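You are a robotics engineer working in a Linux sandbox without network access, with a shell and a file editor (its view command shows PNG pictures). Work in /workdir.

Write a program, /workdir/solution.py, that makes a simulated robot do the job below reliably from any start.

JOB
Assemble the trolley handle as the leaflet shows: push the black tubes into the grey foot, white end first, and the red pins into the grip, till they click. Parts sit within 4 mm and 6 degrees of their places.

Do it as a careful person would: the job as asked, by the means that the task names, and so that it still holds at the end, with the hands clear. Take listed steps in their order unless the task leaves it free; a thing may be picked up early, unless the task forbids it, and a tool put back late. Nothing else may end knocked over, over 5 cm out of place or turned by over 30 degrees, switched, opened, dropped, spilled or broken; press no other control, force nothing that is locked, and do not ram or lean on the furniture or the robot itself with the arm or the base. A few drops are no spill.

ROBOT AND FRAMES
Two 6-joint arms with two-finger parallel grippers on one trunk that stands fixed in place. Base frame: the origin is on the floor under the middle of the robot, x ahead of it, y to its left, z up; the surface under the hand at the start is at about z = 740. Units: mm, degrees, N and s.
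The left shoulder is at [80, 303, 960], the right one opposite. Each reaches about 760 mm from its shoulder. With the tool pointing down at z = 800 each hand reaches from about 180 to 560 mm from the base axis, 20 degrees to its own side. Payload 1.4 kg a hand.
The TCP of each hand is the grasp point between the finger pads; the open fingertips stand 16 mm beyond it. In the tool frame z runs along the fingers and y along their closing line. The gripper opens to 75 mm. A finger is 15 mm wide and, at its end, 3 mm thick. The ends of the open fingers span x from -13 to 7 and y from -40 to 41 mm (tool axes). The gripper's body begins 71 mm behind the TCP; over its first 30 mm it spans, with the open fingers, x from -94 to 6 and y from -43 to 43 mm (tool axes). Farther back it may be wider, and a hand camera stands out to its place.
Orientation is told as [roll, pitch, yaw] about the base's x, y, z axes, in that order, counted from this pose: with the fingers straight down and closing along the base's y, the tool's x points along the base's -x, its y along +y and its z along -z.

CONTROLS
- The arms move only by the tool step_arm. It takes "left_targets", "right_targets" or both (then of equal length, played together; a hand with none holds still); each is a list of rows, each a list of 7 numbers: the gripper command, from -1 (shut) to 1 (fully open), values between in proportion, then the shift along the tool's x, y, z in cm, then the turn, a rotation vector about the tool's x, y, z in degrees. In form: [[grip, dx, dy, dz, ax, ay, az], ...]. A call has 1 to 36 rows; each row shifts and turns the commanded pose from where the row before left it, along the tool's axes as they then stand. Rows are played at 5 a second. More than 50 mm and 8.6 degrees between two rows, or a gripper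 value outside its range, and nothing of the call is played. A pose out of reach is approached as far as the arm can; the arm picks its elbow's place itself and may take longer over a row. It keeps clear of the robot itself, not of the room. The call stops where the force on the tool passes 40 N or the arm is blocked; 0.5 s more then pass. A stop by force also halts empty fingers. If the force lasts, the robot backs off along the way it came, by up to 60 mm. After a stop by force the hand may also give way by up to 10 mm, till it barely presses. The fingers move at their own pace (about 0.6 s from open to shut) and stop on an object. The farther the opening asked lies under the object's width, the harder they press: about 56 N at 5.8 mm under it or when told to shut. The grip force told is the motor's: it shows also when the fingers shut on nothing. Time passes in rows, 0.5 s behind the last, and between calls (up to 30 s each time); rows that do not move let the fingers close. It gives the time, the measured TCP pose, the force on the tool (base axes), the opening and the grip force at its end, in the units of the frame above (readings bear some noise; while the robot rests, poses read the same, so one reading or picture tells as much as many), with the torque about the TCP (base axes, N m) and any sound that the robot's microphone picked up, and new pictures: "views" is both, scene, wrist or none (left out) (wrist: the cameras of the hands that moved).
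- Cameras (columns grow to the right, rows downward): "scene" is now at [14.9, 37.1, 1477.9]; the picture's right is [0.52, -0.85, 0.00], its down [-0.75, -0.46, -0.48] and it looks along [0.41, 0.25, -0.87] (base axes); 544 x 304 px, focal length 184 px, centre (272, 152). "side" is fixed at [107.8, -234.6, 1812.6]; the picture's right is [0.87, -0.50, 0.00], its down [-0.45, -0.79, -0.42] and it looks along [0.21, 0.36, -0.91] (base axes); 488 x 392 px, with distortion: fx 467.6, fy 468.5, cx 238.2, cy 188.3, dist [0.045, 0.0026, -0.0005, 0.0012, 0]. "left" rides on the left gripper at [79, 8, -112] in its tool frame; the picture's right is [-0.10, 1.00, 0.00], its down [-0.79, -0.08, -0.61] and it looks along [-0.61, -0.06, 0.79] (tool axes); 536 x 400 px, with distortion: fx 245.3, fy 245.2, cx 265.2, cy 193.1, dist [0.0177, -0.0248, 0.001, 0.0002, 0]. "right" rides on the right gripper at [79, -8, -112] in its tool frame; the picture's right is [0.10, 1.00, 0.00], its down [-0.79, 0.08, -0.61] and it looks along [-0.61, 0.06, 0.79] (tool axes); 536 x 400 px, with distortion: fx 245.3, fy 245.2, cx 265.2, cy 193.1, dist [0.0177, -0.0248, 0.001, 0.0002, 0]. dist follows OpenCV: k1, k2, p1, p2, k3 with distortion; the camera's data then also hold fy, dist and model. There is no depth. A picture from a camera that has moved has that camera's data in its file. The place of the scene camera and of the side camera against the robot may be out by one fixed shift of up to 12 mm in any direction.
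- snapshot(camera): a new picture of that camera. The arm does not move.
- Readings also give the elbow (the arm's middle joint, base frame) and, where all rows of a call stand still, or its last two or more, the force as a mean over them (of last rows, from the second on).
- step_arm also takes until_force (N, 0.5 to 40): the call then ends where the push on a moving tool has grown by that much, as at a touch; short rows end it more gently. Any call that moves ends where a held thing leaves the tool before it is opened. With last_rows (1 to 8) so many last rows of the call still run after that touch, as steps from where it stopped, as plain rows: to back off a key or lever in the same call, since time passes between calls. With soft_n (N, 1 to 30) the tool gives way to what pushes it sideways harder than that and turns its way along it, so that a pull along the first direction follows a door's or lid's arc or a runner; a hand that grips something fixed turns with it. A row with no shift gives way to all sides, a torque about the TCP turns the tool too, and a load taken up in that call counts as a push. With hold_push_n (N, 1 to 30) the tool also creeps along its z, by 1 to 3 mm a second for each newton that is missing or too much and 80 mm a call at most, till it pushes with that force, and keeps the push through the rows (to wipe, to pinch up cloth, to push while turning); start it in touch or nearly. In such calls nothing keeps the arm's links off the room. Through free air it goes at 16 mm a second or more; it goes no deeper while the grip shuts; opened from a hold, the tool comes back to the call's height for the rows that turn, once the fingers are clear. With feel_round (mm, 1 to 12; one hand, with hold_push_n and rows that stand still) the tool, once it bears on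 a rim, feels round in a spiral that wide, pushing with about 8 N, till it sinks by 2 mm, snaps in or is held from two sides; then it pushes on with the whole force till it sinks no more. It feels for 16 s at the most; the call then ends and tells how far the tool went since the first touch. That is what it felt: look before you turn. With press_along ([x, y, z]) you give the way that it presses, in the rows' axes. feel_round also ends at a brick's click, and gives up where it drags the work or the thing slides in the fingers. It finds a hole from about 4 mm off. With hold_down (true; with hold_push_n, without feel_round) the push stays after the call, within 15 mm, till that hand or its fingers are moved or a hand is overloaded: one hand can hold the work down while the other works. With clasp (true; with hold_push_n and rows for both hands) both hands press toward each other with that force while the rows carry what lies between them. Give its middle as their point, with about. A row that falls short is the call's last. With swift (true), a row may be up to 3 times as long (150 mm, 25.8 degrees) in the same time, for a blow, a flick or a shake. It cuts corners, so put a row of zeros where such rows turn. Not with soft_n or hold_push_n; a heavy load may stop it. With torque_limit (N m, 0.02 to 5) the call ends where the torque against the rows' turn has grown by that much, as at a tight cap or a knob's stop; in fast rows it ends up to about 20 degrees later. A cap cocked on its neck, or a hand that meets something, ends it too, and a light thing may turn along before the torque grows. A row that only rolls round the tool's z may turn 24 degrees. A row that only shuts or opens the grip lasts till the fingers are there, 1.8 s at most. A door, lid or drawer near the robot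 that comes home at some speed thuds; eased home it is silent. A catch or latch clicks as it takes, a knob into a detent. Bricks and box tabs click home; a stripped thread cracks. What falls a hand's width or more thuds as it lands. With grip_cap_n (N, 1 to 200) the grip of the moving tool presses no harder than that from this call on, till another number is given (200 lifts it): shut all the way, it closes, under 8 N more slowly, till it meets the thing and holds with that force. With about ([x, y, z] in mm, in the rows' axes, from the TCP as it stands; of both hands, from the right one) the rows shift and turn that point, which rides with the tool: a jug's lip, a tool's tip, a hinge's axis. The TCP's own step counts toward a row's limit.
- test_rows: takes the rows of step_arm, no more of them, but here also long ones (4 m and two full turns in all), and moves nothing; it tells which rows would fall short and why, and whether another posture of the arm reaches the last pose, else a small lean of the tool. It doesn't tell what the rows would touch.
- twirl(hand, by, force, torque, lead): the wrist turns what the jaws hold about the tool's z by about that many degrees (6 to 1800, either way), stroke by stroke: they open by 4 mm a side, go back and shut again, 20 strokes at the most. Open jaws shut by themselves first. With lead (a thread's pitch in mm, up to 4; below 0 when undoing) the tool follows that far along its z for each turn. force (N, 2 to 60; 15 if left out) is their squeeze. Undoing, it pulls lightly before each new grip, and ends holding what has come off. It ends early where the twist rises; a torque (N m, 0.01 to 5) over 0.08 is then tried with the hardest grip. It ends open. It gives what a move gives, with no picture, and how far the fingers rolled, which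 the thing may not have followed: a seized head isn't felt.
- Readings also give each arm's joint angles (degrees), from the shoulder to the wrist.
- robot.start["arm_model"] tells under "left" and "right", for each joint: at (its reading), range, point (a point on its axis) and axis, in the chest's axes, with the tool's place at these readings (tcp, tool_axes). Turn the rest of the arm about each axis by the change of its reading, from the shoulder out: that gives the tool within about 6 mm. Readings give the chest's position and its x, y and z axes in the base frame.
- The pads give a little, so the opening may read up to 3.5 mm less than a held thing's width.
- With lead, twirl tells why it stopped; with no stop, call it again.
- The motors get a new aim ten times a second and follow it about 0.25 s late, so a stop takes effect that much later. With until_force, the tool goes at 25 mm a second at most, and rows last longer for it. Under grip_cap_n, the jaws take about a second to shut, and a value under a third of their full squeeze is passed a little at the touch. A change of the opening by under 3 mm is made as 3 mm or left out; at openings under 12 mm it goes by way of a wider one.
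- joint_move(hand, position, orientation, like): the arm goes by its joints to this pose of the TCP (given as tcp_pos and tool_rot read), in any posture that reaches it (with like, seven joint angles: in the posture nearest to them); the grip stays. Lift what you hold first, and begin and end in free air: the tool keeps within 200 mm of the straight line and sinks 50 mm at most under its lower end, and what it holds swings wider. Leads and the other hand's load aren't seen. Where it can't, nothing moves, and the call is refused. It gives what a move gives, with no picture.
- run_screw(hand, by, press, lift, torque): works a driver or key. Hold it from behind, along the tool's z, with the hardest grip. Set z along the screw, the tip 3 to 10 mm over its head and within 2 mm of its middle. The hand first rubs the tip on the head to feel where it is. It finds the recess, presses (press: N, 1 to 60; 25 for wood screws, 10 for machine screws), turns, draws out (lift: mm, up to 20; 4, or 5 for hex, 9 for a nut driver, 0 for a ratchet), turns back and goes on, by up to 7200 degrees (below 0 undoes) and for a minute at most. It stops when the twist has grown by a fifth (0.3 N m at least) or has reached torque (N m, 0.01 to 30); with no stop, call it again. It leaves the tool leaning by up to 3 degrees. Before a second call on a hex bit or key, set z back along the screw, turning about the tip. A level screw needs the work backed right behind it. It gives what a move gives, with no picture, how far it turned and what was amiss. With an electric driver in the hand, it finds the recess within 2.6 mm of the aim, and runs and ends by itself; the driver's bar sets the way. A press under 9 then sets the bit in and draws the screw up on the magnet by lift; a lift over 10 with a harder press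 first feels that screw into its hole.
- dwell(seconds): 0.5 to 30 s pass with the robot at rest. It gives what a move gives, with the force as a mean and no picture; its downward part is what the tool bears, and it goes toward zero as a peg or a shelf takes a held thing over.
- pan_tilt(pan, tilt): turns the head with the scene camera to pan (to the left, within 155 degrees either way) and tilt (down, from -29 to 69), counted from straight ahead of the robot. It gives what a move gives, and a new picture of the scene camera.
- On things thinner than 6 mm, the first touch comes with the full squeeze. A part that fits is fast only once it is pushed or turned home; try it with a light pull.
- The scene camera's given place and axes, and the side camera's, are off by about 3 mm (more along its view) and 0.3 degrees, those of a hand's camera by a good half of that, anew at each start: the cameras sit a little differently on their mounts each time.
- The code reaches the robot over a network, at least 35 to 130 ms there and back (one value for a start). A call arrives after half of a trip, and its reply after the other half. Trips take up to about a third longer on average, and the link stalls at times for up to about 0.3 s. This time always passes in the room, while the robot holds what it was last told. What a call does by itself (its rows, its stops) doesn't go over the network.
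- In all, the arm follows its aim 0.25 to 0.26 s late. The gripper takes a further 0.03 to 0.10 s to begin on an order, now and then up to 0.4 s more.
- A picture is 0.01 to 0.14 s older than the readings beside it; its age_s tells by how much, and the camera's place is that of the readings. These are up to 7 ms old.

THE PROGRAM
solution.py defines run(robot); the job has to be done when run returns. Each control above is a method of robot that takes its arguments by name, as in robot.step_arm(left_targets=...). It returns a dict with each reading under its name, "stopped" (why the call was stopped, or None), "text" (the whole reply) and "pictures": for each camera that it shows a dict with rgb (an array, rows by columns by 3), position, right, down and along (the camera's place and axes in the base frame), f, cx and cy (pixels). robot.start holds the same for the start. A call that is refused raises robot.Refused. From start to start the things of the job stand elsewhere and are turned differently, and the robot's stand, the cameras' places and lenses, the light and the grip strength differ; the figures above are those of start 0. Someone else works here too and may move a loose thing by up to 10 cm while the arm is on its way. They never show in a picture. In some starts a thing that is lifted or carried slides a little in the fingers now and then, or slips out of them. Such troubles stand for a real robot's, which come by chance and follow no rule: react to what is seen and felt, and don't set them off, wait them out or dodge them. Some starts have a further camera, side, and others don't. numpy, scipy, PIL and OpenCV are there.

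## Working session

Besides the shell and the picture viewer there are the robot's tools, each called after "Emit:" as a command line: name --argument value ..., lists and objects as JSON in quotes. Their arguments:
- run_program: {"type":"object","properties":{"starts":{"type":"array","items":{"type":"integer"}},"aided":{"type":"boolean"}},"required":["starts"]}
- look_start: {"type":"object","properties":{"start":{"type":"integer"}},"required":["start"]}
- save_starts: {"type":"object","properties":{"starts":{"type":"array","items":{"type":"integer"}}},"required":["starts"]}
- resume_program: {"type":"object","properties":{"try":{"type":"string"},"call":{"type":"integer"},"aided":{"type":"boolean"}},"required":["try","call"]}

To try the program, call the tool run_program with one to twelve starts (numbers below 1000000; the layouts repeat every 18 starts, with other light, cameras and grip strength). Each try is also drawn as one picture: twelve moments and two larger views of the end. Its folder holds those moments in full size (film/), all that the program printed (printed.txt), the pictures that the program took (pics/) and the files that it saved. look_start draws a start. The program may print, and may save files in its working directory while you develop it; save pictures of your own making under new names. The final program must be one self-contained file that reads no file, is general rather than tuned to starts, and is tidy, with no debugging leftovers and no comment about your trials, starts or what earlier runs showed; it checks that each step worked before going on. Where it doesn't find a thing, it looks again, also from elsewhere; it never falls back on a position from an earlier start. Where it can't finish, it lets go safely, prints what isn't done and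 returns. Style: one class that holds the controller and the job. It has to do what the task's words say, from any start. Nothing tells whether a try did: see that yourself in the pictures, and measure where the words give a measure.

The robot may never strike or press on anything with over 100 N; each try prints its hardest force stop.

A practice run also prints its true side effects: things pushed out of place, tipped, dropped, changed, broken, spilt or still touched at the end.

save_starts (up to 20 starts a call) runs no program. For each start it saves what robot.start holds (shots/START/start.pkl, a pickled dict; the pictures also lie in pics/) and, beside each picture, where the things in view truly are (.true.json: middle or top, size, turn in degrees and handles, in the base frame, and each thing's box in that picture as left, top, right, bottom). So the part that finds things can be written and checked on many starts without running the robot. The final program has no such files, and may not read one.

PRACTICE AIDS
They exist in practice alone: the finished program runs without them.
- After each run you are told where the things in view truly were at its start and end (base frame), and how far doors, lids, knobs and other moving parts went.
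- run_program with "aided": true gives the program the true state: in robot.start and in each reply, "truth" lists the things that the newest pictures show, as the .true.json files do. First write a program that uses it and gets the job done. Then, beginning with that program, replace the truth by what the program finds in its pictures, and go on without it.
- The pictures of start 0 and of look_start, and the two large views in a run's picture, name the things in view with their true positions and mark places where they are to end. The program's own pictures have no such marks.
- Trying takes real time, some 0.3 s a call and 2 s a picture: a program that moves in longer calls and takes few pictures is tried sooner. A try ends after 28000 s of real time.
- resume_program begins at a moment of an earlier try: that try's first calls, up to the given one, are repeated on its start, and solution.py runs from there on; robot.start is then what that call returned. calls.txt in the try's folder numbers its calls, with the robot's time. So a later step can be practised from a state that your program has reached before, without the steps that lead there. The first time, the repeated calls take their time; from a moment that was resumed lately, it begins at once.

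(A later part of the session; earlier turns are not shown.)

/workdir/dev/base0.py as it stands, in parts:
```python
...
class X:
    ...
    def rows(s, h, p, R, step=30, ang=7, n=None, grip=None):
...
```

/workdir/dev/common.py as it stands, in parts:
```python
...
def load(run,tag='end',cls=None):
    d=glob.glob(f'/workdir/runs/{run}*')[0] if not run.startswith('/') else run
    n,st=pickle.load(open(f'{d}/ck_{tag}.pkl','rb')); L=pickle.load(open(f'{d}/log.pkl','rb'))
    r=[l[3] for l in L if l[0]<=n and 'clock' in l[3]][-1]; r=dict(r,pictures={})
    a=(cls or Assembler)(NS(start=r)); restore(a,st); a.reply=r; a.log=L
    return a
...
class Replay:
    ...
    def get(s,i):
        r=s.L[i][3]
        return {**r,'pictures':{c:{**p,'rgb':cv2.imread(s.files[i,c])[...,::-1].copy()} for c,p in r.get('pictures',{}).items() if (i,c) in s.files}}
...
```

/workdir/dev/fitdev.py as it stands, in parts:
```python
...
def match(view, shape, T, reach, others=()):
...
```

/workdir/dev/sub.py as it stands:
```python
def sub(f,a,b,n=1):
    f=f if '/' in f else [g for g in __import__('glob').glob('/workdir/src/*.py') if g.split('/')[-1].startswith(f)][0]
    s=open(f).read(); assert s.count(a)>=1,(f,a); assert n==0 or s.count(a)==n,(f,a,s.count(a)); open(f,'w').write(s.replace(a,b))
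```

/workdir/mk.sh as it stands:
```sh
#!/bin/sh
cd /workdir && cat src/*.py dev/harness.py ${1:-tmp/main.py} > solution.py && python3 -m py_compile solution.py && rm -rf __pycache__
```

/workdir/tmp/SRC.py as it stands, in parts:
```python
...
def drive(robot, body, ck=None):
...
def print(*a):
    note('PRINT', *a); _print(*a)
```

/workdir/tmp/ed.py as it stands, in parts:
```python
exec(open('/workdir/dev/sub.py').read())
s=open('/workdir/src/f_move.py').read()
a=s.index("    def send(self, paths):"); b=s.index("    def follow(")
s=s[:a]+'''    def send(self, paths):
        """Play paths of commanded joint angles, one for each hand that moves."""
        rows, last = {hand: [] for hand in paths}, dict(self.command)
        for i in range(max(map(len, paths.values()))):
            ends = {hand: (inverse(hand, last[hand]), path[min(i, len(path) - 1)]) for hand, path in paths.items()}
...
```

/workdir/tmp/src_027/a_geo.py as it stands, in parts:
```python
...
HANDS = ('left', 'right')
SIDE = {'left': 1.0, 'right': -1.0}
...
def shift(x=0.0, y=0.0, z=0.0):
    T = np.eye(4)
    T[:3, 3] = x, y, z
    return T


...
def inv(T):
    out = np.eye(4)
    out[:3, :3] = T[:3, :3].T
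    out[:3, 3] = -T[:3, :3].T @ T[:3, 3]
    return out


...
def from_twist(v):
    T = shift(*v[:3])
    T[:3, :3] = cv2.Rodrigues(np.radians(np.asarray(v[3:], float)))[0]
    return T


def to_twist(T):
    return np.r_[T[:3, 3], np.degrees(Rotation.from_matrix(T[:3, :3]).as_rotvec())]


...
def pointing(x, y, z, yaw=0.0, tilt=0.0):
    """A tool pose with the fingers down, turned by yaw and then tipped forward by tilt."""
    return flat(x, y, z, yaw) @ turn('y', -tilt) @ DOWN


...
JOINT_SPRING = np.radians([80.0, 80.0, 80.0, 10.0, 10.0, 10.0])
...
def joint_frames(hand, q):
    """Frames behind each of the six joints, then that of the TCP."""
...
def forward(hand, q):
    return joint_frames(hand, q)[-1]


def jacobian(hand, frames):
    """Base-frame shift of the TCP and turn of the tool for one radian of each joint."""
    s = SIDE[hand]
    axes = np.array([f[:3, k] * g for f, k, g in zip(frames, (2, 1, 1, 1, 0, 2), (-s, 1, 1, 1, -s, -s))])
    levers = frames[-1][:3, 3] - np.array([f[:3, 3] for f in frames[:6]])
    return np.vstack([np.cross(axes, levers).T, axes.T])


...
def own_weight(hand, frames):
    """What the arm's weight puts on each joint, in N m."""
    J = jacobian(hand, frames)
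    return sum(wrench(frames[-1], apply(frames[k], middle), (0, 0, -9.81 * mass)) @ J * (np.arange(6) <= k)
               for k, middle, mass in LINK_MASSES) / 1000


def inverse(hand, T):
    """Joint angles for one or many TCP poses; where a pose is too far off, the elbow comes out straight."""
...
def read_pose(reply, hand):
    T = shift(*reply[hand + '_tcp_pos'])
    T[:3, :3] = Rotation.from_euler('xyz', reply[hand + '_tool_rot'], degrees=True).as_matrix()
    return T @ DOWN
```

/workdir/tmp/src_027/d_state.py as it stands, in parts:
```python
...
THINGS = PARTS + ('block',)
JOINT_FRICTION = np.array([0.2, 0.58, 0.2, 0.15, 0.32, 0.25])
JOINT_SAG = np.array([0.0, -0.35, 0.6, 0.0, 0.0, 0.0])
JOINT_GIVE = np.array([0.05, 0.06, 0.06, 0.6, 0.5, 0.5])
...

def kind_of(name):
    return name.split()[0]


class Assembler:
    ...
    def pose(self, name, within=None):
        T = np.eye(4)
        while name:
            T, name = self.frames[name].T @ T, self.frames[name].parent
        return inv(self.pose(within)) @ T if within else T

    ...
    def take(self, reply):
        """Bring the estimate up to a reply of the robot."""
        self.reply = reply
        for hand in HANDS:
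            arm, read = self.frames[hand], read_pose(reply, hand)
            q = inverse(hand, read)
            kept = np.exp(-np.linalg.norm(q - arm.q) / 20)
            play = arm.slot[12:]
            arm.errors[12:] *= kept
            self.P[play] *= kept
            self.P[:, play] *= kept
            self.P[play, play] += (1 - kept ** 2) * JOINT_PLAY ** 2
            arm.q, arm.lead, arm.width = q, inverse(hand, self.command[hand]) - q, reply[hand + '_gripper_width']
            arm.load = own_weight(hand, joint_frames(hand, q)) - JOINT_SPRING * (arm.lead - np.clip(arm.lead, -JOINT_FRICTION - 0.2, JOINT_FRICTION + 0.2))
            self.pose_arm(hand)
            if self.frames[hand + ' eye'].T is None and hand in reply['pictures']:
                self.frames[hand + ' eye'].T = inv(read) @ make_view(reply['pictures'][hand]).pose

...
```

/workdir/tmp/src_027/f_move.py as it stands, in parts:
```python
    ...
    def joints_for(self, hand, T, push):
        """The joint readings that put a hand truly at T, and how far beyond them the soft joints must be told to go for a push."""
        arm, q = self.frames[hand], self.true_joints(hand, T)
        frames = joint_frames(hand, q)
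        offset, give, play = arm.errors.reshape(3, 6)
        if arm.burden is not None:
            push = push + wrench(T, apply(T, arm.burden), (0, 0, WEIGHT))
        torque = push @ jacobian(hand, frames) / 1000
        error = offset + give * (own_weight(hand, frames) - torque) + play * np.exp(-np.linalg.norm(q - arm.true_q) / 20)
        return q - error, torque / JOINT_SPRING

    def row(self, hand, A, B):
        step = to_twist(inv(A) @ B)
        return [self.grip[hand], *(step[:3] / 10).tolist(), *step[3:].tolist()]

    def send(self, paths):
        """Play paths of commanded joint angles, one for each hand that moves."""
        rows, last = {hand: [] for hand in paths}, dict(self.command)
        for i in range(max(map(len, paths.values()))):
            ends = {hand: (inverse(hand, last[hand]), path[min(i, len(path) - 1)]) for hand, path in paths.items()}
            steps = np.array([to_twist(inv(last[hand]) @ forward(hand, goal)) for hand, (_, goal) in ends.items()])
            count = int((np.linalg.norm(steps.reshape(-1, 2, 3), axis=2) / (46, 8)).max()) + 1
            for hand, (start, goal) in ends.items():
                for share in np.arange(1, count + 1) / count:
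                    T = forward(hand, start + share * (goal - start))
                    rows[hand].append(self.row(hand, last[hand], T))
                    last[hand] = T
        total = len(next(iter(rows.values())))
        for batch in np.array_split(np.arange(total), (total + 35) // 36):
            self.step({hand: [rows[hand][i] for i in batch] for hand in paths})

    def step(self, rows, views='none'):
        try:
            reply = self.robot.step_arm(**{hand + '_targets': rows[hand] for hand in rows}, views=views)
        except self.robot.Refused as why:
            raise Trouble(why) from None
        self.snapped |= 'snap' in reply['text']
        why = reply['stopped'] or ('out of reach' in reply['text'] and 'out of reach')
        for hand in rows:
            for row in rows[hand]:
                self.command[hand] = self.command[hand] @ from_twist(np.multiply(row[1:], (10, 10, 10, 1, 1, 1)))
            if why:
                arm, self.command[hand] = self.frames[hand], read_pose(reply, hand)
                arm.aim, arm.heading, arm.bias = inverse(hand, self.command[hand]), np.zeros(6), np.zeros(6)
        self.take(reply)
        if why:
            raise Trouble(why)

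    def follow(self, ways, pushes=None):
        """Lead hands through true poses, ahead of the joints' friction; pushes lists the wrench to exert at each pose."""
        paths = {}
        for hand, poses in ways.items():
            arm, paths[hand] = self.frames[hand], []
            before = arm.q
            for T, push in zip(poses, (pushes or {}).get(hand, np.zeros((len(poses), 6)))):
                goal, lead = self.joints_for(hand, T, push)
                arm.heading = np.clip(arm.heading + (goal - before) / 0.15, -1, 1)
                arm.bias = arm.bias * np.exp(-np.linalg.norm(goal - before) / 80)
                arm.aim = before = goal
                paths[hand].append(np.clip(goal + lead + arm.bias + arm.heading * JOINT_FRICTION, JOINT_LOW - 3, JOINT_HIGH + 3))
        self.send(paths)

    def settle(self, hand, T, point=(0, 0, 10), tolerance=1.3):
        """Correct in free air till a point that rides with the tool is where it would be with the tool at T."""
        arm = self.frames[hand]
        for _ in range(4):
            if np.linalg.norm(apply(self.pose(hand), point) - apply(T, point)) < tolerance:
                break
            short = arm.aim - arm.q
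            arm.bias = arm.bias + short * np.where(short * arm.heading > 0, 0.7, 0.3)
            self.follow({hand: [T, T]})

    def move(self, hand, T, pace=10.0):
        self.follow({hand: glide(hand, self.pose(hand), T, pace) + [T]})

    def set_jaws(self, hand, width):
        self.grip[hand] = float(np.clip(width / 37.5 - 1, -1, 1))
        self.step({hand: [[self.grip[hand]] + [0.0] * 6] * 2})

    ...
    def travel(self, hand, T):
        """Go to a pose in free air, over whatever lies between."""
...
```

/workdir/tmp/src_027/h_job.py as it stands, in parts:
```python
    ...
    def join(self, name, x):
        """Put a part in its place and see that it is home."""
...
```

```bash
cd /workdir && ALL='*' python3 tmp/rw.py 027_start5 left "pin 1" 4 200 1058 1059 1060 1061 1062 1063 1064 1065 1066 1067 | grep -v "^.* rel" | grep pin; python3 - <<'E'
import pickle
L=pickle.load(open('/workdir/runs/027_start5/log.pkl','rb'))
for n,name,kw,r in L:
    if 1049<=n<=1092 and 'clock' in r:
        t=[(t['centre'],t['yaw'],t.get('tilt')) for t in r.get('truth',[]) if t['name']=='lock pin']
        print(n,name,kw.get('views'),r['left_tcp_pos'],r['left_tool_rot'],r['left_gripper_width'],r['left_ft_force'],t)
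E
```

```text
1061 pin 1 tw [-0.4  0.7  0.2 -1.4 -0.   0.6] seen 112 len 145 agr 0.85 sup 0.43
1066 pin 1 tw [-0.1 -0.2 -1.3 -0.3  0.   0. ] seen 58 len 85 agr 0.46 sup 0.20
1067 pin 1 tw [-0.  -1.8 -4.7 -2.   0.   0. ] seen 46 len 74 agr 0.60 sup 0.16
1049 step_arm none [385.9, 306.6, 816.7] [-0.2, -2.9, -4.4] 48.3 [-0.2, 0.1, -1.0] [([476.0, -121.0, 748.0], 160.0, 93), ([535.0, 93.0, 746.0], 102.0, 77)]
1051 step_arm none [528.9, 79.1, 813.3] [-2.1, -9.2, 51.1] 75.0 [-1.6, 1.0, -0.2] [([476.0, -121.0, 748.0], 160.0, 93), ([535.0, 93.0, 746.0], 102.0, 77)]
1052 step_arm wrist [528.9, 79.1, 813.3] [-2.1, -9.2, 51.1] 75.0 [-2.0, 0.9, -0.4] [([476.0, -121.0, 748.0], 160.0, 93), ([535.0, 93.0, 746.0], 102.0, 77)]
1054 step_arm none [526.7, 71.9, 816.3] [-3.1, -15.8, 40.5] 75.0 [2.8, -1.1, 0.4] [([476.0, -121.0, 748.0], 160.0, 93), ([535.0, 93.0, 746.0], 102.0, 77)]
1055 step_arm wrist [526.7, 71.9, 816.3] [-3.1, -15.8, 40.5] 75.0 [2.8, -1.5, -0.1] [([476.0, -121.0, 748.0], 160.0, 93), ([535.0, 93.0, 746.0], 102.0, 77)]
1056 step_arm none [526.8, 73.4, 772.7] [-3.0, -15.5, 40.2] 37.0 [0.9, 0.3, 0.2] [([476.0, -121.0, 748.0], 160.0, 93), ([535.0, 93.0, 746.0], 102.0, 77)]
1057 step_arm none [520.3, 76.5, 765.3] [-2.1, -15.1, 40.0] 37.0 [2.1, -0.8, -1.6] [([476.0, -121.0, 748.0], 160.0, 93), ([535.0, 93.0, 746.0], 102.0, 77)]
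1058 step_arm none [523.3, 75.5, 778.6] [-3.7, -15.7, 40.4] 37.0 [2.5, -1.9, -0.5] [([476.0, -121.0, 748.0], 160.0, 93), ([535.0, 93.0, 746.0], 102.0, 77)]
1059 step_arm none [521.8, 76.0, 778.3] [-3.5, -15.6, 40.4] 37.0 [3.1, -1.6, -0.4] [([476.0, -121.0, 748.0], 160.0, 93), ([535.0, 93.0, 746.0], 102.0, 77)]
1060 step_arm none [521.8, 76.4, 778.3] [-3.5, -15.6, 40.4] 37.0 [-0.1, 0.0, -0.4] [([476.0, -121.0, 748.0], 160.0, 93), ([535.0, 93.0, 746.0], 102.0, 77)]
1061 step_arm wrist [521.9, 76.4, 778.4] [-3.5, -15.6, 40.4] 37.0 [0.2, 0.1, -1.4] [([476.0, -121.0, 748.0], 160.0, 93), ([535.0, 93.0, 746.0], 102.0, 77)]
1062 step_arm none [525.5, 77.0, 765.9] [-4.1, -15.2, 40.9] 37.0 [-2.6, 1.1, 0.7] [([476.0, -121.0, 748.0], 160.0, 93), ([535.0, 93.0, 746.0], 102.0, 77)]
1063 step_arm none [525.1, 77.9, 761.3] [-3.7, -14.9, 40.8] 37.0 [-1.4, 0.4, 0.7] [([476.0, -121.0, 748.0], 160.0, 93), ([535.0, 93.0, 746.0], 102.0, 77)]
1064 step_arm none [525.0, 77.8, 761.3] [-3.7, -14.9, 40.8] 13.1 [-1.6, 1.0, -0.3] [([476.0, -121.0, 748.0], 160.0, 93), ([536.0, 93.0, 746.0], 103.0, 77)]
1065 step_arm none [524.4, 77.5, 809.5] [-3.2, -14.6, 40.6] 13.1 [0.4, -0.7, -0.8] [([476.0, -121.0, 748.0], 160.0, 93), ([535.0, 93.0, 792.0], 102.0, 77)]
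1066 step_arm wrist [524.5, 77.5, 809.6] [-3.2, -14.6, 40.6] 13.1 [0.5, -0.3, -1.0] [([476.0, -121.0, 748.0], 160.0, 93), ([535.0, 93.0, 793.0], 102.0, 77)]
1067 step_arm wrist [524.5, 77.5, 809.7] [-3.2, -14.6, 40.6] 13.1 [1.3, -1.2, -2.1] [([476.0, -121.0, 748.0], 160.0, 93), ([535.0, 93.0, 793.0], 102.0, 77)]
1069 step_arm none [523.4, 77.7, 809.6] [-3.5, -15.3, 40.6] 13.1 [3.4, -0.8, -0.3] [([476.0, -121.0, 748.0], 160.0, 93), ([534.0, 95.0, 793.0], 103.0, 78)]
1070 step_arm wrist [523.4, 77.7, 809.6] [-3.5, -15.3, 40.6] 13.1 [2.4, -1.4, -0.7] [([476.0, -121.0, 748.0], 160.0, 93), ([534.0, 95.0, 793.0], 103.0, 78)]
1071 step_arm wrist [523.4, 77.7, 809.7] [-3.5, -15.3, 40.6] 13.1 [3.1, -1.0, -0.6] [([476.0, -121.0, 748.0], 160.0, 93), ([534.0, 94.0, 793.0], 103.0, 78)]
1072 step_arm none [525.4, 71.5, 771.6] [-4.1, -22.8, 41.4] 13.1 [1.6, -0.8, 0.6] [([476.0, -121.0, 748.0], 160.0, 93), ([539.0, 90.0, 757.0], 121.0, 85)]
1073 step_arm none [519.2, 76.0, 764.3] [-2.9, -22.3, 41.0] 13.1 [2.1, -0.7, 0.0] [([476.0, -121.0, 748.0], 160.0, 93), ([532.0, 94.0, 749.0], 119.0, 85)]
1074 step_arm none [520.5, 75.6, 765.9] [-3.2, -22.6, 40.8] 13.1 [2.0, -0.5, -0.6] [([476.0, -121.0, 748.0], 160.0, 93), ([533.0, 93.0, 751.0], 119.0, 85)]
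1075 step_arm none [521.8, 74.4, 769.2] [-3.6, -22.7, 40.9] 13.1 [0.7, -0.7, -0.1] [([476.0, -121.0, 748.0], 160.0, 93), ([535.0, 93.0, 754.0], 120.0, 85)]
1076 step_arm none [522.9, 74.5, 771.1] [-4.0, -22.6, 41.4] 13.1 [1.3, -0.2, -0.7] [([476.0, -121.0, 748.0], 160.0, 93), ([535.0, 92.0, 756.0], 120.0, 85)]
1077 step_arm none [526.7, 72.6, 770.9] [-4.9, -22.8, 41.9] 13.1 [0.1, 1.2, 0.7] [([476.0, -121.0, 748.0], 160.0, 93), ([539.0, 89.0, 757.0], 121.0, 85)]
1078 step_arm none [526.4, 73.0, 771.3] [-4.8, -22.8, 41.9] 13.1 [-0.6, 0.1, 0.0] [([476.0, -121.0, 748.0], 160.0, 93), ([539.0, 89.0, 757.0], 121.0, 85)]
1079 step_arm none [526.1, 73.5, 771.8] [-4.7, -22.7, 41.9] 29.3 [-2.5, 0.4, -0.5] [([476.0, -121.0, 748.0], 160.0, 93), ([542.0, 92.0, 746.0], 103.0, 77)]
1080 step_arm none [526.2, 73.8, 826.4] [-4.3, -22.5, 41.7] 29.3 [0.3, -0.1, -1.1] [([476.0, -121.0, 748.0], 160.0, 93), ([542.0, 92.0, 746.0], 103.0, 77)]
1081 step_arm wrist [526.2, 73.8, 826.5] [-4.3, -22.6, 41.7] 29.3 [0.8, -1.0, -0.1] [([476.0, -121.0, 748.0], 160.0, 93), ([542.0, 92.0, 746.0], 103.0, 77)]
1083 step_arm none [527.3, 73.9, 816.6] [-3.4, -29.7, 41.8] 74.7 [1.9, -2.1, 0.3] [([476.0, -121.0, 748.0], 160.0, 93), ([542.0, 92.0, 746.0], 103.0, 77)]
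1084 step_arm wrist [527.3, 73.9, 816.6] [-3.4, -29.7, 41.8] 74.7 [2.5, -1.7, 0.0] [([476.0, -121.0, 748.0], 160.0, 93), ([542.0, 92.0, 746.0], 103.0, 77)]
1085 step_arm none [529.9, 72.0, 780.5] [-4.0, -30.1, 42.5] 36.7 [2.4, -1.9, -0.3] [([476.0, -121.0, 748.0], 160.0, 93), ([542.0, 92.0, 746.0], 103.0, 77)]
1086 step_arm none [527.0, 73.7, 777.5] [-3.4, -29.8, 41.9] 36.7 [1.5, -0.8, -0.3] [([476.0, -121.0, 748.0], 160.0, 93), ([542.0, 92.0, 746.0], 103.0, 77)]
1087 step_arm none [527.8, 75.1, 777.5] [-3.4, -29.8, 42.0] 36.7 [-0.6, 0.0, -0.9] [([476.0, -121.0, 748.0], 160.0, 93), ([542.0, 92.0, 746.0], 103.0, 77)]
1088 step_arm none [528.5, 74.6, 779.5] [-3.4, -29.8, 41.8] 36.7 [1.0, -1.5, -1.0] [([476.0, -121.0, 748.0], 160.0, 93), ([542.0, 92.0, 746.0], 103.0, 77)]
1089 step_arm wrist [528.2, 74.1, 779.3] [-3.4, -29.8, 41.6] 36.7 [0.1, -0.3, -0.9] [([476.0, -121.0, 748.0], 160.0, 93), ([542.0, 92.0, 746.0], 103.0, 77)]
1090 step_arm none [527.3, 74.7, 777.6] [-2.8, -29.7, 41.1] 36.7 [-2.3, 0.9, -0.1] [([476.0, -121.0, 748.0], 160.0, 93), ([542.0, 92.0, 746.0], 103.0, 77)]
1091 step_arm none [527.7, 75.3, 832.9] [-2.2, -29.5, 40.6] 36.7 [0.3, -0.2, -1.2] [([476.0, -121.0, 748.0], 160.0, 93), ([542.0, 92.0, 746.0], 103.0, 77)]
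```

```bash
cd /workdir && ls shots | head -30; ls shots/0; python3 - <<'E'
import json,glob
for s in sorted(glob.glob('/workdir/shots/*'),key=lambda p:int(p.split('/')[-1])):
    seen={}
    for f in glob.glob(s+'/**/*.true.json',recursive=True):
        d=json.load(open(f)); d=d if isinstance(d,list) else d.get('things',d)
        for t in d:
            if t['name']=='lock pin': seen[tuple(t['centre'])]=(t['yaw'],t.get('tilt'),t.get('foot_top_z'))
    print(s.split('/')[-1],seen)
E
python3 - <<'E'
import pickle
L=pickle.load(open('/workdir/runs/027_start5/log.pkl','rb'))
last=None
for n,name,kw,r in L:
    if 'clock' in r:
        t=[(t['centre'],t['yaw'],t.get('tilt')) for t in r.get('truth',[]) if t['name']=='lock pin']
        if t!=last and len(t)==2 and n<1060: print(n,t); last=t
E
```

```text
0
1
10
11
12
13
14
15
16
17
2
3
4
5
6
7
8
9
pics
start.pkl
0 {(417.0, -194.0, 748.0): (-60.0, 93, [740.0, 756.0]), (506.0, -32.0, 748.0): (-4.0, 93, [740.0, 756.0])}
1 {(531.0, -208.0, 748.0): (-173.0, 93, [740.0, 756.0]), (412.0, -120.0, 748.0): (177.0, 93, [740.0, 756.0])}
2 {(571.0, -194.0, 748.0): (-114.0, 93, [740.0, 756.0]), (452.0, -325.0, 748.0): (159.0, 93, [740.0, 756.0])}
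3 {(481.0, -322.0, 748.0): (-113.0, 93, [740.0, 756.0]), (613.0, -303.0, 748.0): (116.0, 93, [740.0, 756.0])}
4 {(451.0, -367.0, 748.0): (-13.0, 93, [740.0, 756.0]), (599.0, -72.0, 748.0): (-10.0, 93, [740.0, 756.0])}
5 {(476.0, -121.0, 748.0): (160.0, 93, [740.0, 756.0]), (377.0, 107.0, 748.0): (-169.0, 93, [740.0, 756.0])}
6 {(481.0, -277.0, 748.0): (-103.0, 93, [740.0, 756.0]), (341.0, -335.0, 748.0): (11.0, 93, [740.0, 756.0])}
7 {(498.0, -97.0, 748.0): (102.0, 93, [740.0, 756.0]), (498.0, 63.0, 748.0): (4.0, 93, [740.0, 756.0])}
8 {(271.0, -433.0, 748.0): (-8.0, 93, [740.0, 756.0]), (502.0, -115.0, 748.0): (-35.0, 93, [740.0, 756.0])}
9 {(620.0, -133.0, 748.0): (-75.0, 93, [740.0, 756.0]), (497.0, -97.0, 748.0): (-121.0, 93, [740.0, 756.0])}
10 {(459.0, -223.0, 748.0): (-142.0, 93, [740.0, 756.0]), (233.0, -139.0, 748.0): (-55.0, 93, [740.0, 756.0])}
11 {(498.0, -172.0, 748.0): (-130.0, 93, [740.0, 756.0]), (559.0, -87.0, 748.0): (-68.0, 93, [740.0, 756.0])}
12 {(306.0, -382.0, 748.0): (142.0, 93, [740.0, 756.0]), (545.0, -159.0, 748.0): (100.0, 93, [740.0, 756.0])}
13 {(443.0, 8.0, 748.0): (64.0, 93, [740.0, 756.0]), (450.0, -252.0, 748.0): (175.0, 93, [740.0, 756.0])}
14 {(397.0, -339.0, 748.0): (176.0, 93, [740.0, 756.0]), (526.0, 3.0, 748.0): (-109.0, 93, [740.0, 756.0])}
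15 {(362.0, -189.0, 748.0): (-67.0, 93, [740.0, 756.0]), (418.0, -309.0, 748.0): (136.0, 93, [740.0, 756.0])}
16 {(687.0, -375.0, 748.0): (64.0, 93, [740.0, 756.0]), (271.0, -487.0, 748.0): (-128.0, 93, [740.0, 756.0])}
17 {(538.0, -194.0, 748.0): (140.0, 93, [740.0, 756.0]), (416.0, -220.0, 748.0): (-164.0, 93, [740.0, 756.0])}
0 [([476.0, -121.0, 748.0], 160.0, 93), ([377.0, 107.0, 748.0], -169.0, 93)]
364 [([476.0, -121.0, 748.0], 160.0, 93), ([378.0, 105.0, 748.0], -167.0, 93)]
365 [([476.0, -121.0, 748.0], 160.0, 93), ([374.0, 108.0, 791.0], -156.0, 92)]
366 [([476.0, -121.0, 748.0], 160.0, 93), ([374.0, 108.0, 791.0], -157.0, 92)]
368 [([476.0, -121.0, 748.0], 160.0, 93), ([536.0, 88.0, 799.0], -149.0, 92)]
370 [([476.0, -121.0, 748.0], 160.0, 93), ([538.0, 90.0, 759.0], -145.0, 93)]
371 [([476.0, -121.0, 748.0], 160.0, 93), ([535.0, 91.0, 752.0], -128.0, 93)]
372 [([476.0, -121.0, 748.0], 160.0, 93), ([535.0, 90.0, 752.0], -130.0, 93)]
373 [([476.0, -121.0, 748.0], 160.0, 93), ([535.0, 89.0, 752.0], -135.0, 93)]
374 [([476.0, -121.0, 748.0], 160.0, 93), ([535.0, 89.0, 752.0], -134.0, 93)]
375 [([476.0, -121.0, 748.0], 160.0, 93), ([535.0, 89.0, 749.0], -133.0, 93)]
376 [([476.0, -121.0, 748.0], 160.0, 93), ([534.0, 89.0, 749.0], -133.0, 93)]
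377 [([476.0, -121.0, 748.0], 160.0, 93), ([535.0, 93.0, 746.0], 102.0, 77)]
```

View /workdir/tmp/v.png

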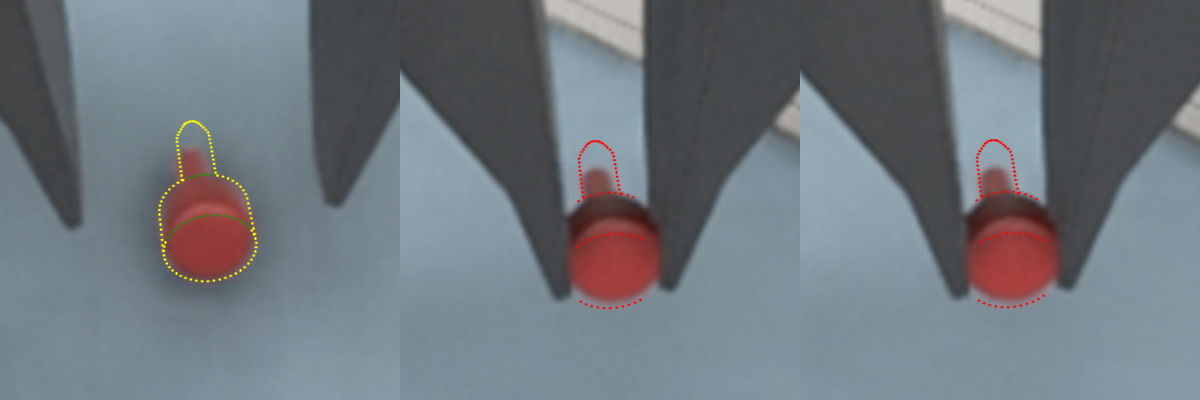

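```bash
cd /workdir && cat dev/fric.py | head -40; cat > tmp/ft.py <<'E'
exec(open('/workdir/dev/common.py').read())
np.set_printoptions(precision=2)
for run in ('027_start2','027_start3','027_start5'):
  L=pickle.load(open(f'/workdir/runs/{run}/log.pkl','rb'))
  for hand in HANDS:
    C=read_pose(L[0][3],hand); X=[];Y=[];W=[]
    for n,name,kw,r in L[1:]:
        if name!='step_arm': continue
        if r['stopped'] or 'out of reach' in r['text']: print(run,'stop at',n,r['stopped']); break
        for row in kw.get(hand+'_targets',[]): C=C@from_twist(np.round(row[1:],2)*(10,10,10,1,1,1))
        q=inverse(hand,read_pose(r,hand)); lead=inverse(hand,C)-q; fr=joint_frames(hand,q)
        tau=-np.r_[r[hand+'_ft_force'],1000*np.array(r[hand+'_torque'])]@jacobian(hand,fr)/1000
        if hand+'_targets' in kw: X.append(lead);Y.append(tau/JOINT_SPRING);W.append(own_weight(hand,fr))
    X,Y,W=map(np.array,(X,Y,W))
    out=[]
    for j in range(6):
        A=np.c_[Y[:,j],np.ones(len(X)),W[:,j]]; c=np.linalg.lstsq(A,X[:,j],rcond=None)[0]; out.append(f'j{j+1} {c} sd {np.std(X[:,j]-A@c):.2f}/{np.std(X[:,j]):.2f}')
    print(run,hand,len(X)); print('   '+' | '.join(out))
E
python3 tmp/ft.py
```

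```text
exec(open('/workdir/dev/common.py').read())
def extract(d):
    L=pickle.load(open(d+'/log.pkl','rb')); out=[]
    cmd={h:read_pose(L[0][3],h) for h in HANDS}; prev={h:inverse(h,cmd[h]) for h in HANDS}
    for n,name,kw,r in L[1:]:
        if name!='step_arm': continue
        for h in HANDS:
            rows=kw.get(h+'_targets'); q=inverse(h,read_pose(r,h))
            if rows:
                path=[inverse(h,cmd[h])]
                for row in np.round(rows,2):
                    cmd[h]=cmd[h]@from_twist(np.multiply(row[1:],(10,10,10,1,1,1))); path.append(inverse(h,cmd[h]))
                if r['stopped'] or 'out of reach' in r['text']: cmd[h]=read_pose(r,h)
                else:
                    out.append(dict(n=n,h=h,path=np.array(path),q0=prev[h],q=q,tau=own_weight(h,joint_frames(h,q)),z=read_pose(r,h)[2,3],grip=rows[-1][0],w=r[h+'_gripper_width'],F=r[h+'_ft_force']))
            prev[h]=q
    return out
if __name__=='__main__':
    D={d.split('/')[-1]:extract(d) for d in sorted(glob.glob('/workdir/runs/02[0-9]_start*')) if os.path.exists(d+'/log.pkl') and pickle.load(open(d+'/log.pkl','rb'))[0][0]==0}
    pickle.dump(D,open('/workdir/tmp/fric.pkl','wb')); print({k:len(v) for k,v in D.items()})
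027_start2 left 239
   j1 [ 0.17 -0.01  0.  ] sd 0.13/0.13 | j2 [ 1.   -0.5   0.06] sd 0.59/2.23 | j3 [ 0.92  1.15 -0.26] sd 0.37/0.98 | j4 [ 0.55 -0.29  1.65] sd 1.15/2.12 | j5 [-0.03 -0.04 -1.52] sd 0.20/0.21 | j6 [ 0.14 -0.04 -0.  ] sd 0.20/0.20
027_start2 right 317
   j1 [0.   0.02 0.  ] sd 0.17/0.17 | j2 [ 0.65 -0.48  0.06] sd 0.71/0.75 | j3 [ 0.64 -0.06 -0.  ] sd 0.42/0.49 | j4 [-0.04  0.18 -0.71] sd 0.44/0.47 | j5 [ 0.19  0.11 -1.04] sd 0.30/0.34 | j6 [0.05 0.02 0.  ] sd 0.29/0.29
027_start3 left 461
   j1 [0.73 0.04 0.  ] sd 0.18/0.29 | j2 [ 0.99 -0.64  0.07] sd 0.53/2.63 | j3 [ 0.89  2.25 -0.47] sd 0.41/1.19 | j4 [ 0.55 -1.61  5.64] sd 1.56/2.22 | j5 [ 0.27 -0.13 -1.72] sd 0.31/0.36 | j6 [ 0.81 -0.03 -0.  ] sd 0.27/0.44
027_start3 right 1197
   j1 [0.58 0.05 0.  ] sd 0.22/0.27 | j2 [ 0.95 -0.23  0.02] sd 0.83/1.52 | j3 [ 0.77  0.39 -0.02] sd 0.92/1.07 | j4 [ 0.2  -1.46  2.71] sd 1.49/1.99 | j5 [ 0.65  0.19 -0.9 ] sd 0.64/0.91 | j6 [ 0.34 -0.05 -0.  ] sd 0.32/0.35
027_start5 left 458
   j1 [0.34 0.12 0.  ] sd 0.17/0.18 | j2 [ 1.03  0.02 -0.  ] sd 0.61/1.97 | j3 [ 0.84  1.1  -0.26] sd 0.39/0.90 | j4 [ 0.59 -1.26  3.17] sd 1.61/2.37 | j5 [ 0.14 -0.13 -0.71] sd 0.34/0.36 | j6 [0.33 0.07 0.  ] sd 0.26/0.28
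027_start5 right 712
   j1 [ 0.71 -0.02  0.  ] sd 0.21/0.27 | j2 [ 0.97 -0.14  0.02] sd 0.64/1.33 | j3 [ 0.97 -0.36  0.11] sd 0.42/0.79 | j4 [ 0.18 -0.55  0.46] sd 0.96/1.05 | j5 [ 0.57  0.18 -1.33] sd 0.57/0.80 | j6 [ 0.47 -0.01  0.  ] sd 0.30/0.35
```

```bash
cd /workdir && python3 - <<'E'
import pickle,glob,re
seen=set()
for d in sorted(glob.glob('/workdir/runs/0[012]*/log.pkl')):
    try: L=pickle.load(open(d,'rb'))
    except Exception as e: continue
    for l in L:
        if not isinstance(l,tuple) or len(l)!=4: continue
        n,name,kw,r=l
        if r.get('stopped') or name=='joint_move':
            k=re.sub(r'[\d.]+','#',str(r.get('stopped')))
            if k not in seen:
                seen.add(k); print(d.split('/')[-2],n,name,{k:len(v) for k,v in kw.items()},'|',r['stopped'],'|',[x for x in r['text'].split('\n') if not re.match(r'(left|right|chest|head|clock)',x)])
E
```

```text
015_start0 66 step_arm {'right_targets': 7, 'views': 4} | stopped in row 7 (right hand): the held thing left the tool; the commanded pose is now the measured one | ['stopped in row 7 (right hand): the held thing left the tool; the commanded pose is now the measured one']
020_start1 223 step_arm {'right_targets': 5, 'left_targets': 5, 'views': 4} | stopped in row 5 (right hand): the arm was blocked; the commanded pose is now the measured one | ['stops so far: 1', 'stopped in row 5 (right hand): the arm was blocked; the commanded pose is now the measured one']
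020_start2 87 step_arm {'left_targets': 6, 'views': 4} | stopped in row 6 (left hand): the arm was blocked; the commanded pose is now the measured one | ['the left forearm leant on something, up to 11 N', 'stops so far: 1', 'stopped in row 6 (left hand): the arm was blocked; the commanded pose is now the measured one']
026_start3 197 step_arm {'right_targets': 23, 'left_targets': 23, 'views': 4} | stopped in row 11 (left hand): the arm was blocked (arm near the other arm); the commanded pose is now the measured one | ['stops so far: 1', 'stopped in row 11 (left hand): the arm was blocked (arm near the other arm); the commanded pose is now the measured one']
026_start5 310 step_arm {'right_targets': 25, 'left_targets': 25, 'views': 4} | stopped in row 13 (left hand): the force on the tool passed its limit at 41 N (the readings are from after the stop); the commanded pose is now the measured one | ['heard: snap', 'stops so far: 1, the hardest at 41 N', 'stopped in row 13 (left hand): the force on the tool passed its limit at 41 N (the readings are from after the stop); the commanded pose is now the measured one']
```

```bash
cd /workdir && cat > tmp/ed1.py <<'E'
exec(open('/workdir/dev/sub.py').read())
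# rounding
sub('f_',"""        step = to_twist(inv(A) @ B)
        return [self.grip[hand], *(step[:3] / 10).tolist(), *step[3:].tolist()]
""","""        return [self.grip[hand], *np.round(to_twist(inv(A) @ B) / ROW_UNITS, 2).tolist()]
""")
sub('f_',"""                    T = forward(hand, start + share * (goal - start))
                    rows[hand].append(self.row(hand, last[hand], T))
                    last[hand] = T
""","""                    rows[hand].append(self.row(hand, last[hand], forward(hand, start + share * (goal - start))))
                    last[hand] = last[hand] @ from_twist(rows[hand][-1][1:] * ROW_UNITS)
""")
sub('f_',"from_twist(np.multiply(row[1:], (10, 10, 10, 1, 1, 1)))","from_twist(row[1:] * ROW_UNITS)")
# friction
sub('d_',"JOINT_FRICTION = np.array([0.2, 0.58, 0.2, 0.15, 0.32, 0.25])\n","ROW_UNITS = np.array([10, 10, 10, 1, 1, 1])\nJOINT_FRICTION = np.array([0.17, 0.2, 0.33, 0.23, 0.32, 0.24])\nFRICTION_BY_LOAD = np.array([0, 0.057, 0, 0, 0, 0])\nMOST_BIAS = np.array([0.3, 0.6, 0.8, 0.6, 0.4, 0.4])\n")
sub('d_',"""            arm.load = own_weight(hand, joint_frames(hand, q)) - JOINT_SPRING * (arm.lead - np.clip(arm.lead, -JOINT_FRICTION - 0.2, JOINT_FRICTION + 0.2))
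""","""            weight = own_weight(hand, joint_frames(hand, q))
            band = friction(weight) + 0.15
            arm.load = weight - JOINT_SPRING * (arm.lead - np.clip(arm.lead, -band, band))
""")
sub('d_',"""def kind_of(name):""","""def friction(load):
    \"\"\"How far each joint trails its command under a load, in degrees.\"\"\"
    return JOINT_FRICTION + FRICTION_BY_LOAD * np.abs(load)


def kind_of(name):""")
sub('f_',"""        \"\"\"The joint readings that put a hand truly at T, and how far beyond them the soft joints must be told to go for a push.\"\"\"""",
"""        \"\"\"The joint readings that put a hand truly at T, how far beyond them the soft joints must be told to go for a push, and their friction.\"\"\"""")
sub('f_',"""        error = offset + give * (own_weight(hand, frames) - torque) + play * np.exp(-np.linalg.norm(q - arm.true_q) / 20)
        return q - error, torque / JOINT_SPRING
""","""        load = own_weight(hand, frames) - torque
        error = offset + give * load + play * np.exp(-np.linalg.norm(q - arm.true_q) / 20)
        return q - error, torque / JOINT_SPRING, friction(load)
""")
sub('f_',"goal, lead = self.joints_for(hand, T, push)","goal, lead, drag = self.joints_for(hand, T, push)")
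sub('f_',"arm.heading * JOINT_FRICTION,","arm.heading * drag,")
sub('f_',"arm.bias = arm.bias + short * np.where(short * arm.heading > 0, 0.7, 0.3)","arm.bias = np.clip(arm.bias + short * np.where(short * arm.heading > 0, 0.7, 0.3), -MOST_BIAS, MOST_BIAS)")
E
python3 tmp/ed1.py && cat > tmp/x1.py <<'E'
np.set_printoptions(precision=2)
def leads(a,h,tag):
    T=pointing(450,-100*(-SIDE[h]),800,0,20); out=[]; err=[]
    a.move(h,T,25)
    for d in ((0,0,-7),(0,0,-5),(0,0,12),(5,0,0),(-5,0,0),(0,5,0),(0,-5,0),(0,0,-2),(0,0,2),(20,20,20),(-20,-20,-20)):
        T=shift(*d)@T; a.move(h,T,4); out.append(a.frames[h].lead); err.append(a.pose(h)[:3,3]-T[:3,3])
    print(tag,h,'mean lead',np.mean(out,0),'err',np.round(err,1).tolist())
def body(a):
    h='right'; a.set_jaws(h,0); leads(a,h,'before')
    r=a.reply; a.command[h]=a.command[h]
    rep=a.robot.joint_move(hand=h,position=r[h+'_tcp_pos'],orientation=r[h+'_tool_rot'],like=r[h+'_joint angles'])
    print(r['clock'],rep['clock'],r[h+'_tcp_pos'],rep[h+'_tcp_pos'],r[h+'_tool_rot'],rep[h+'_tool_rot'],[x for x in rep['text'].split('\n') if not x.startswith(('left','right','chest','head','clock'))])
    a.command[h]=read_pose(r,h); a.take(rep); leads(a,h,'after')
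    r=a.reply; p=np.add(r[h+'_tcp_pos'],(0,0,20)).tolist()
    rep=a.robot.joint_move(hand=h,position=p,orientation=r[h+'_tool_rot'],like=r[h+'_joint angles'])
    print(r['clock'],rep['clock'],p,rep[h+'_tcp_pos'],r[h+'_tool_rot'],rep[h+'_tool_rot'])
    a.command[h]=shift(0,0,20)@read_pose(r,h); a.take(rep); leads(a,h,'after2')
    a.travel(h,pointing(260,-470,950,-25,10)); leads(a,'left','left')
def run(robot): drive(robot, body)
E
./mk.sh tmp/x1.py
```

```text
(no output)
```

Emit:
run_program --starts '[3]' --aided true

```text
start 3: the program ran to its end; ended at 89 s after 53 calls; force stops 0; side effects: none; picture: runs/028_start3/film.png
truly, at the start (base frame, mm): handle foot middle [507.0, 272.0, 753.0], turned 3.0 degrees; guide bezel middle [515.0, 407.0, 753.0], turned -31.0 degrees; inner tube middle [300.0, -167.0, 747.0], turned 6.0 degrees; inner tube middle [480.0, -142.0, 747.0], turned -14.0 degrees; hand grip middle [687.0, -431.0, 753.0], turned 56.0 degrees; outer tube middle [280.0, 231.0, 749.0], turned -6.0 degrees; outer tube middle [344.0, 164.0, 749.0], turned -2.0 degrees; lock pin middle [481.0, -322.0, 748.0], turned -113.0 degrees; lock pin middle [613.0, -303.0, 748.0], turned 116.0 degrees; pin block middle [328.0, -365.0, 750.0], turned -90.0 degrees
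truly, at the end (base frame, mm): handle foot middle [507.0, 272.0, 753.0], turned 3.0 degrees; guide bezel middle [515.0, 407.0, 753.0], turned -31.0 degrees; inner tube middle [300.0, -167.0, 747.0], turned 6.0 degrees; inner tube middle [480.0, -142.0, 747.0], turned -14.0 degrees; hand grip middle [687.0, -431.0, 753.0], turned 56.0 degrees; outer tube middle [280.0, 231.0, 749.0], turned -6.0 degrees; outer tube middle [344.0, 164.0, 749.0], turned -2.0 degrees; lock pin middle [481.0, -322.0, 748.0], turned -113.0 degrees; lock pin middle [613.0, -303.0, 748.0], turned 116.0 degrees; pin block middle [328.0, -365.0, 750.0], turned -90.0 degrees; leaflet middle [786.0, 107.0, 873.0], turned -83.0 degrees
before right mean lead [ 0.07 -0.25  0.05 -0.08  0.28  0.12] err [[-0.0, -0.2, -0.0], [-0.9, -0.9, -0.9], [0.6, -0.3, -0.0], [-1.9, -0.8, -1.2], [-0.7, -0.9, -2.4], [-0.5, -1.8, -1.3], [-1.1, -0.2, -2.0], [-0.6, -0.3, -0.0], [-1.1, -0.6, -1.4], [-0.6, -1.0, -1.3], [-0.5, -0.6, -1.6]]
24.4 25.1 [446.7, -97.1, 799.3] [446.3, -96.9, 798.2] [0.6, -20.0, -0.4] [0.5, -20.0, -0.4] []
after right mean lead [-0.04 -0.11 -0.12 -0.01  0.15 -0.08] err [[-1.9, -1.5, -1.3], [-0.3, -0.5, -0.9], [-1.2, -0.0, -1.7], [-1.2, -0.4, -0.6], [-0.4, -0.5, -1.1], [-1.0, -0.8, -0.4], [0.1, 0.6, -1.0], [-1.0, -0.0, -0.7], [-0.9, -0.5, -0.3], [-0.2, -0.7, -2.3], [-1.2, -0.1, -1.0]]
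44.5 45.3 [445.9, -96.6, 819.8] [442.5, -98.4, 811.4] [0.5, -20.1, -0.4] [-0.1, -19.2, -0.2]
after2 right mean lead [-0.1  -0.19  0.04 -0.12 -0.08 -0.12] err [[-1.3, -1.0, -1.7], [-1.3, -0.7, -0.1], [-0.9, -0.4, -1.9], [-0.1, 0.2, -2.1], [-0.4, -0.0, -0.9], [-2.6, -2.1, -1.5], [-0.7, 0.9, -0.7], [-1.3, 1.2, 0.6], [-0.5, 0.7, -0.5], [-0.5, -1.6, -2.7], [-0.0, 0.7, -0.5]]
left left mean lead [ 0.05 -0.09 -0.05 -0.03  0.12  0.05] err [[-1.6, 0.2, -1.6], [-0.8, 0.5, -3.0], [-1.7, 0.8, -1.8], [-1.7, 1.1, -1.4], [-0.5, 0.9, -1.0], [-0.7, 0.3, -1.9], [-0.4, 0.3, -0.1], [0.5, 0.3, -1.1], [-0.1, 0.8, -1.1], [-2.1, 1.1, -1.6], [0.0, 0.6, -0.8]]
```

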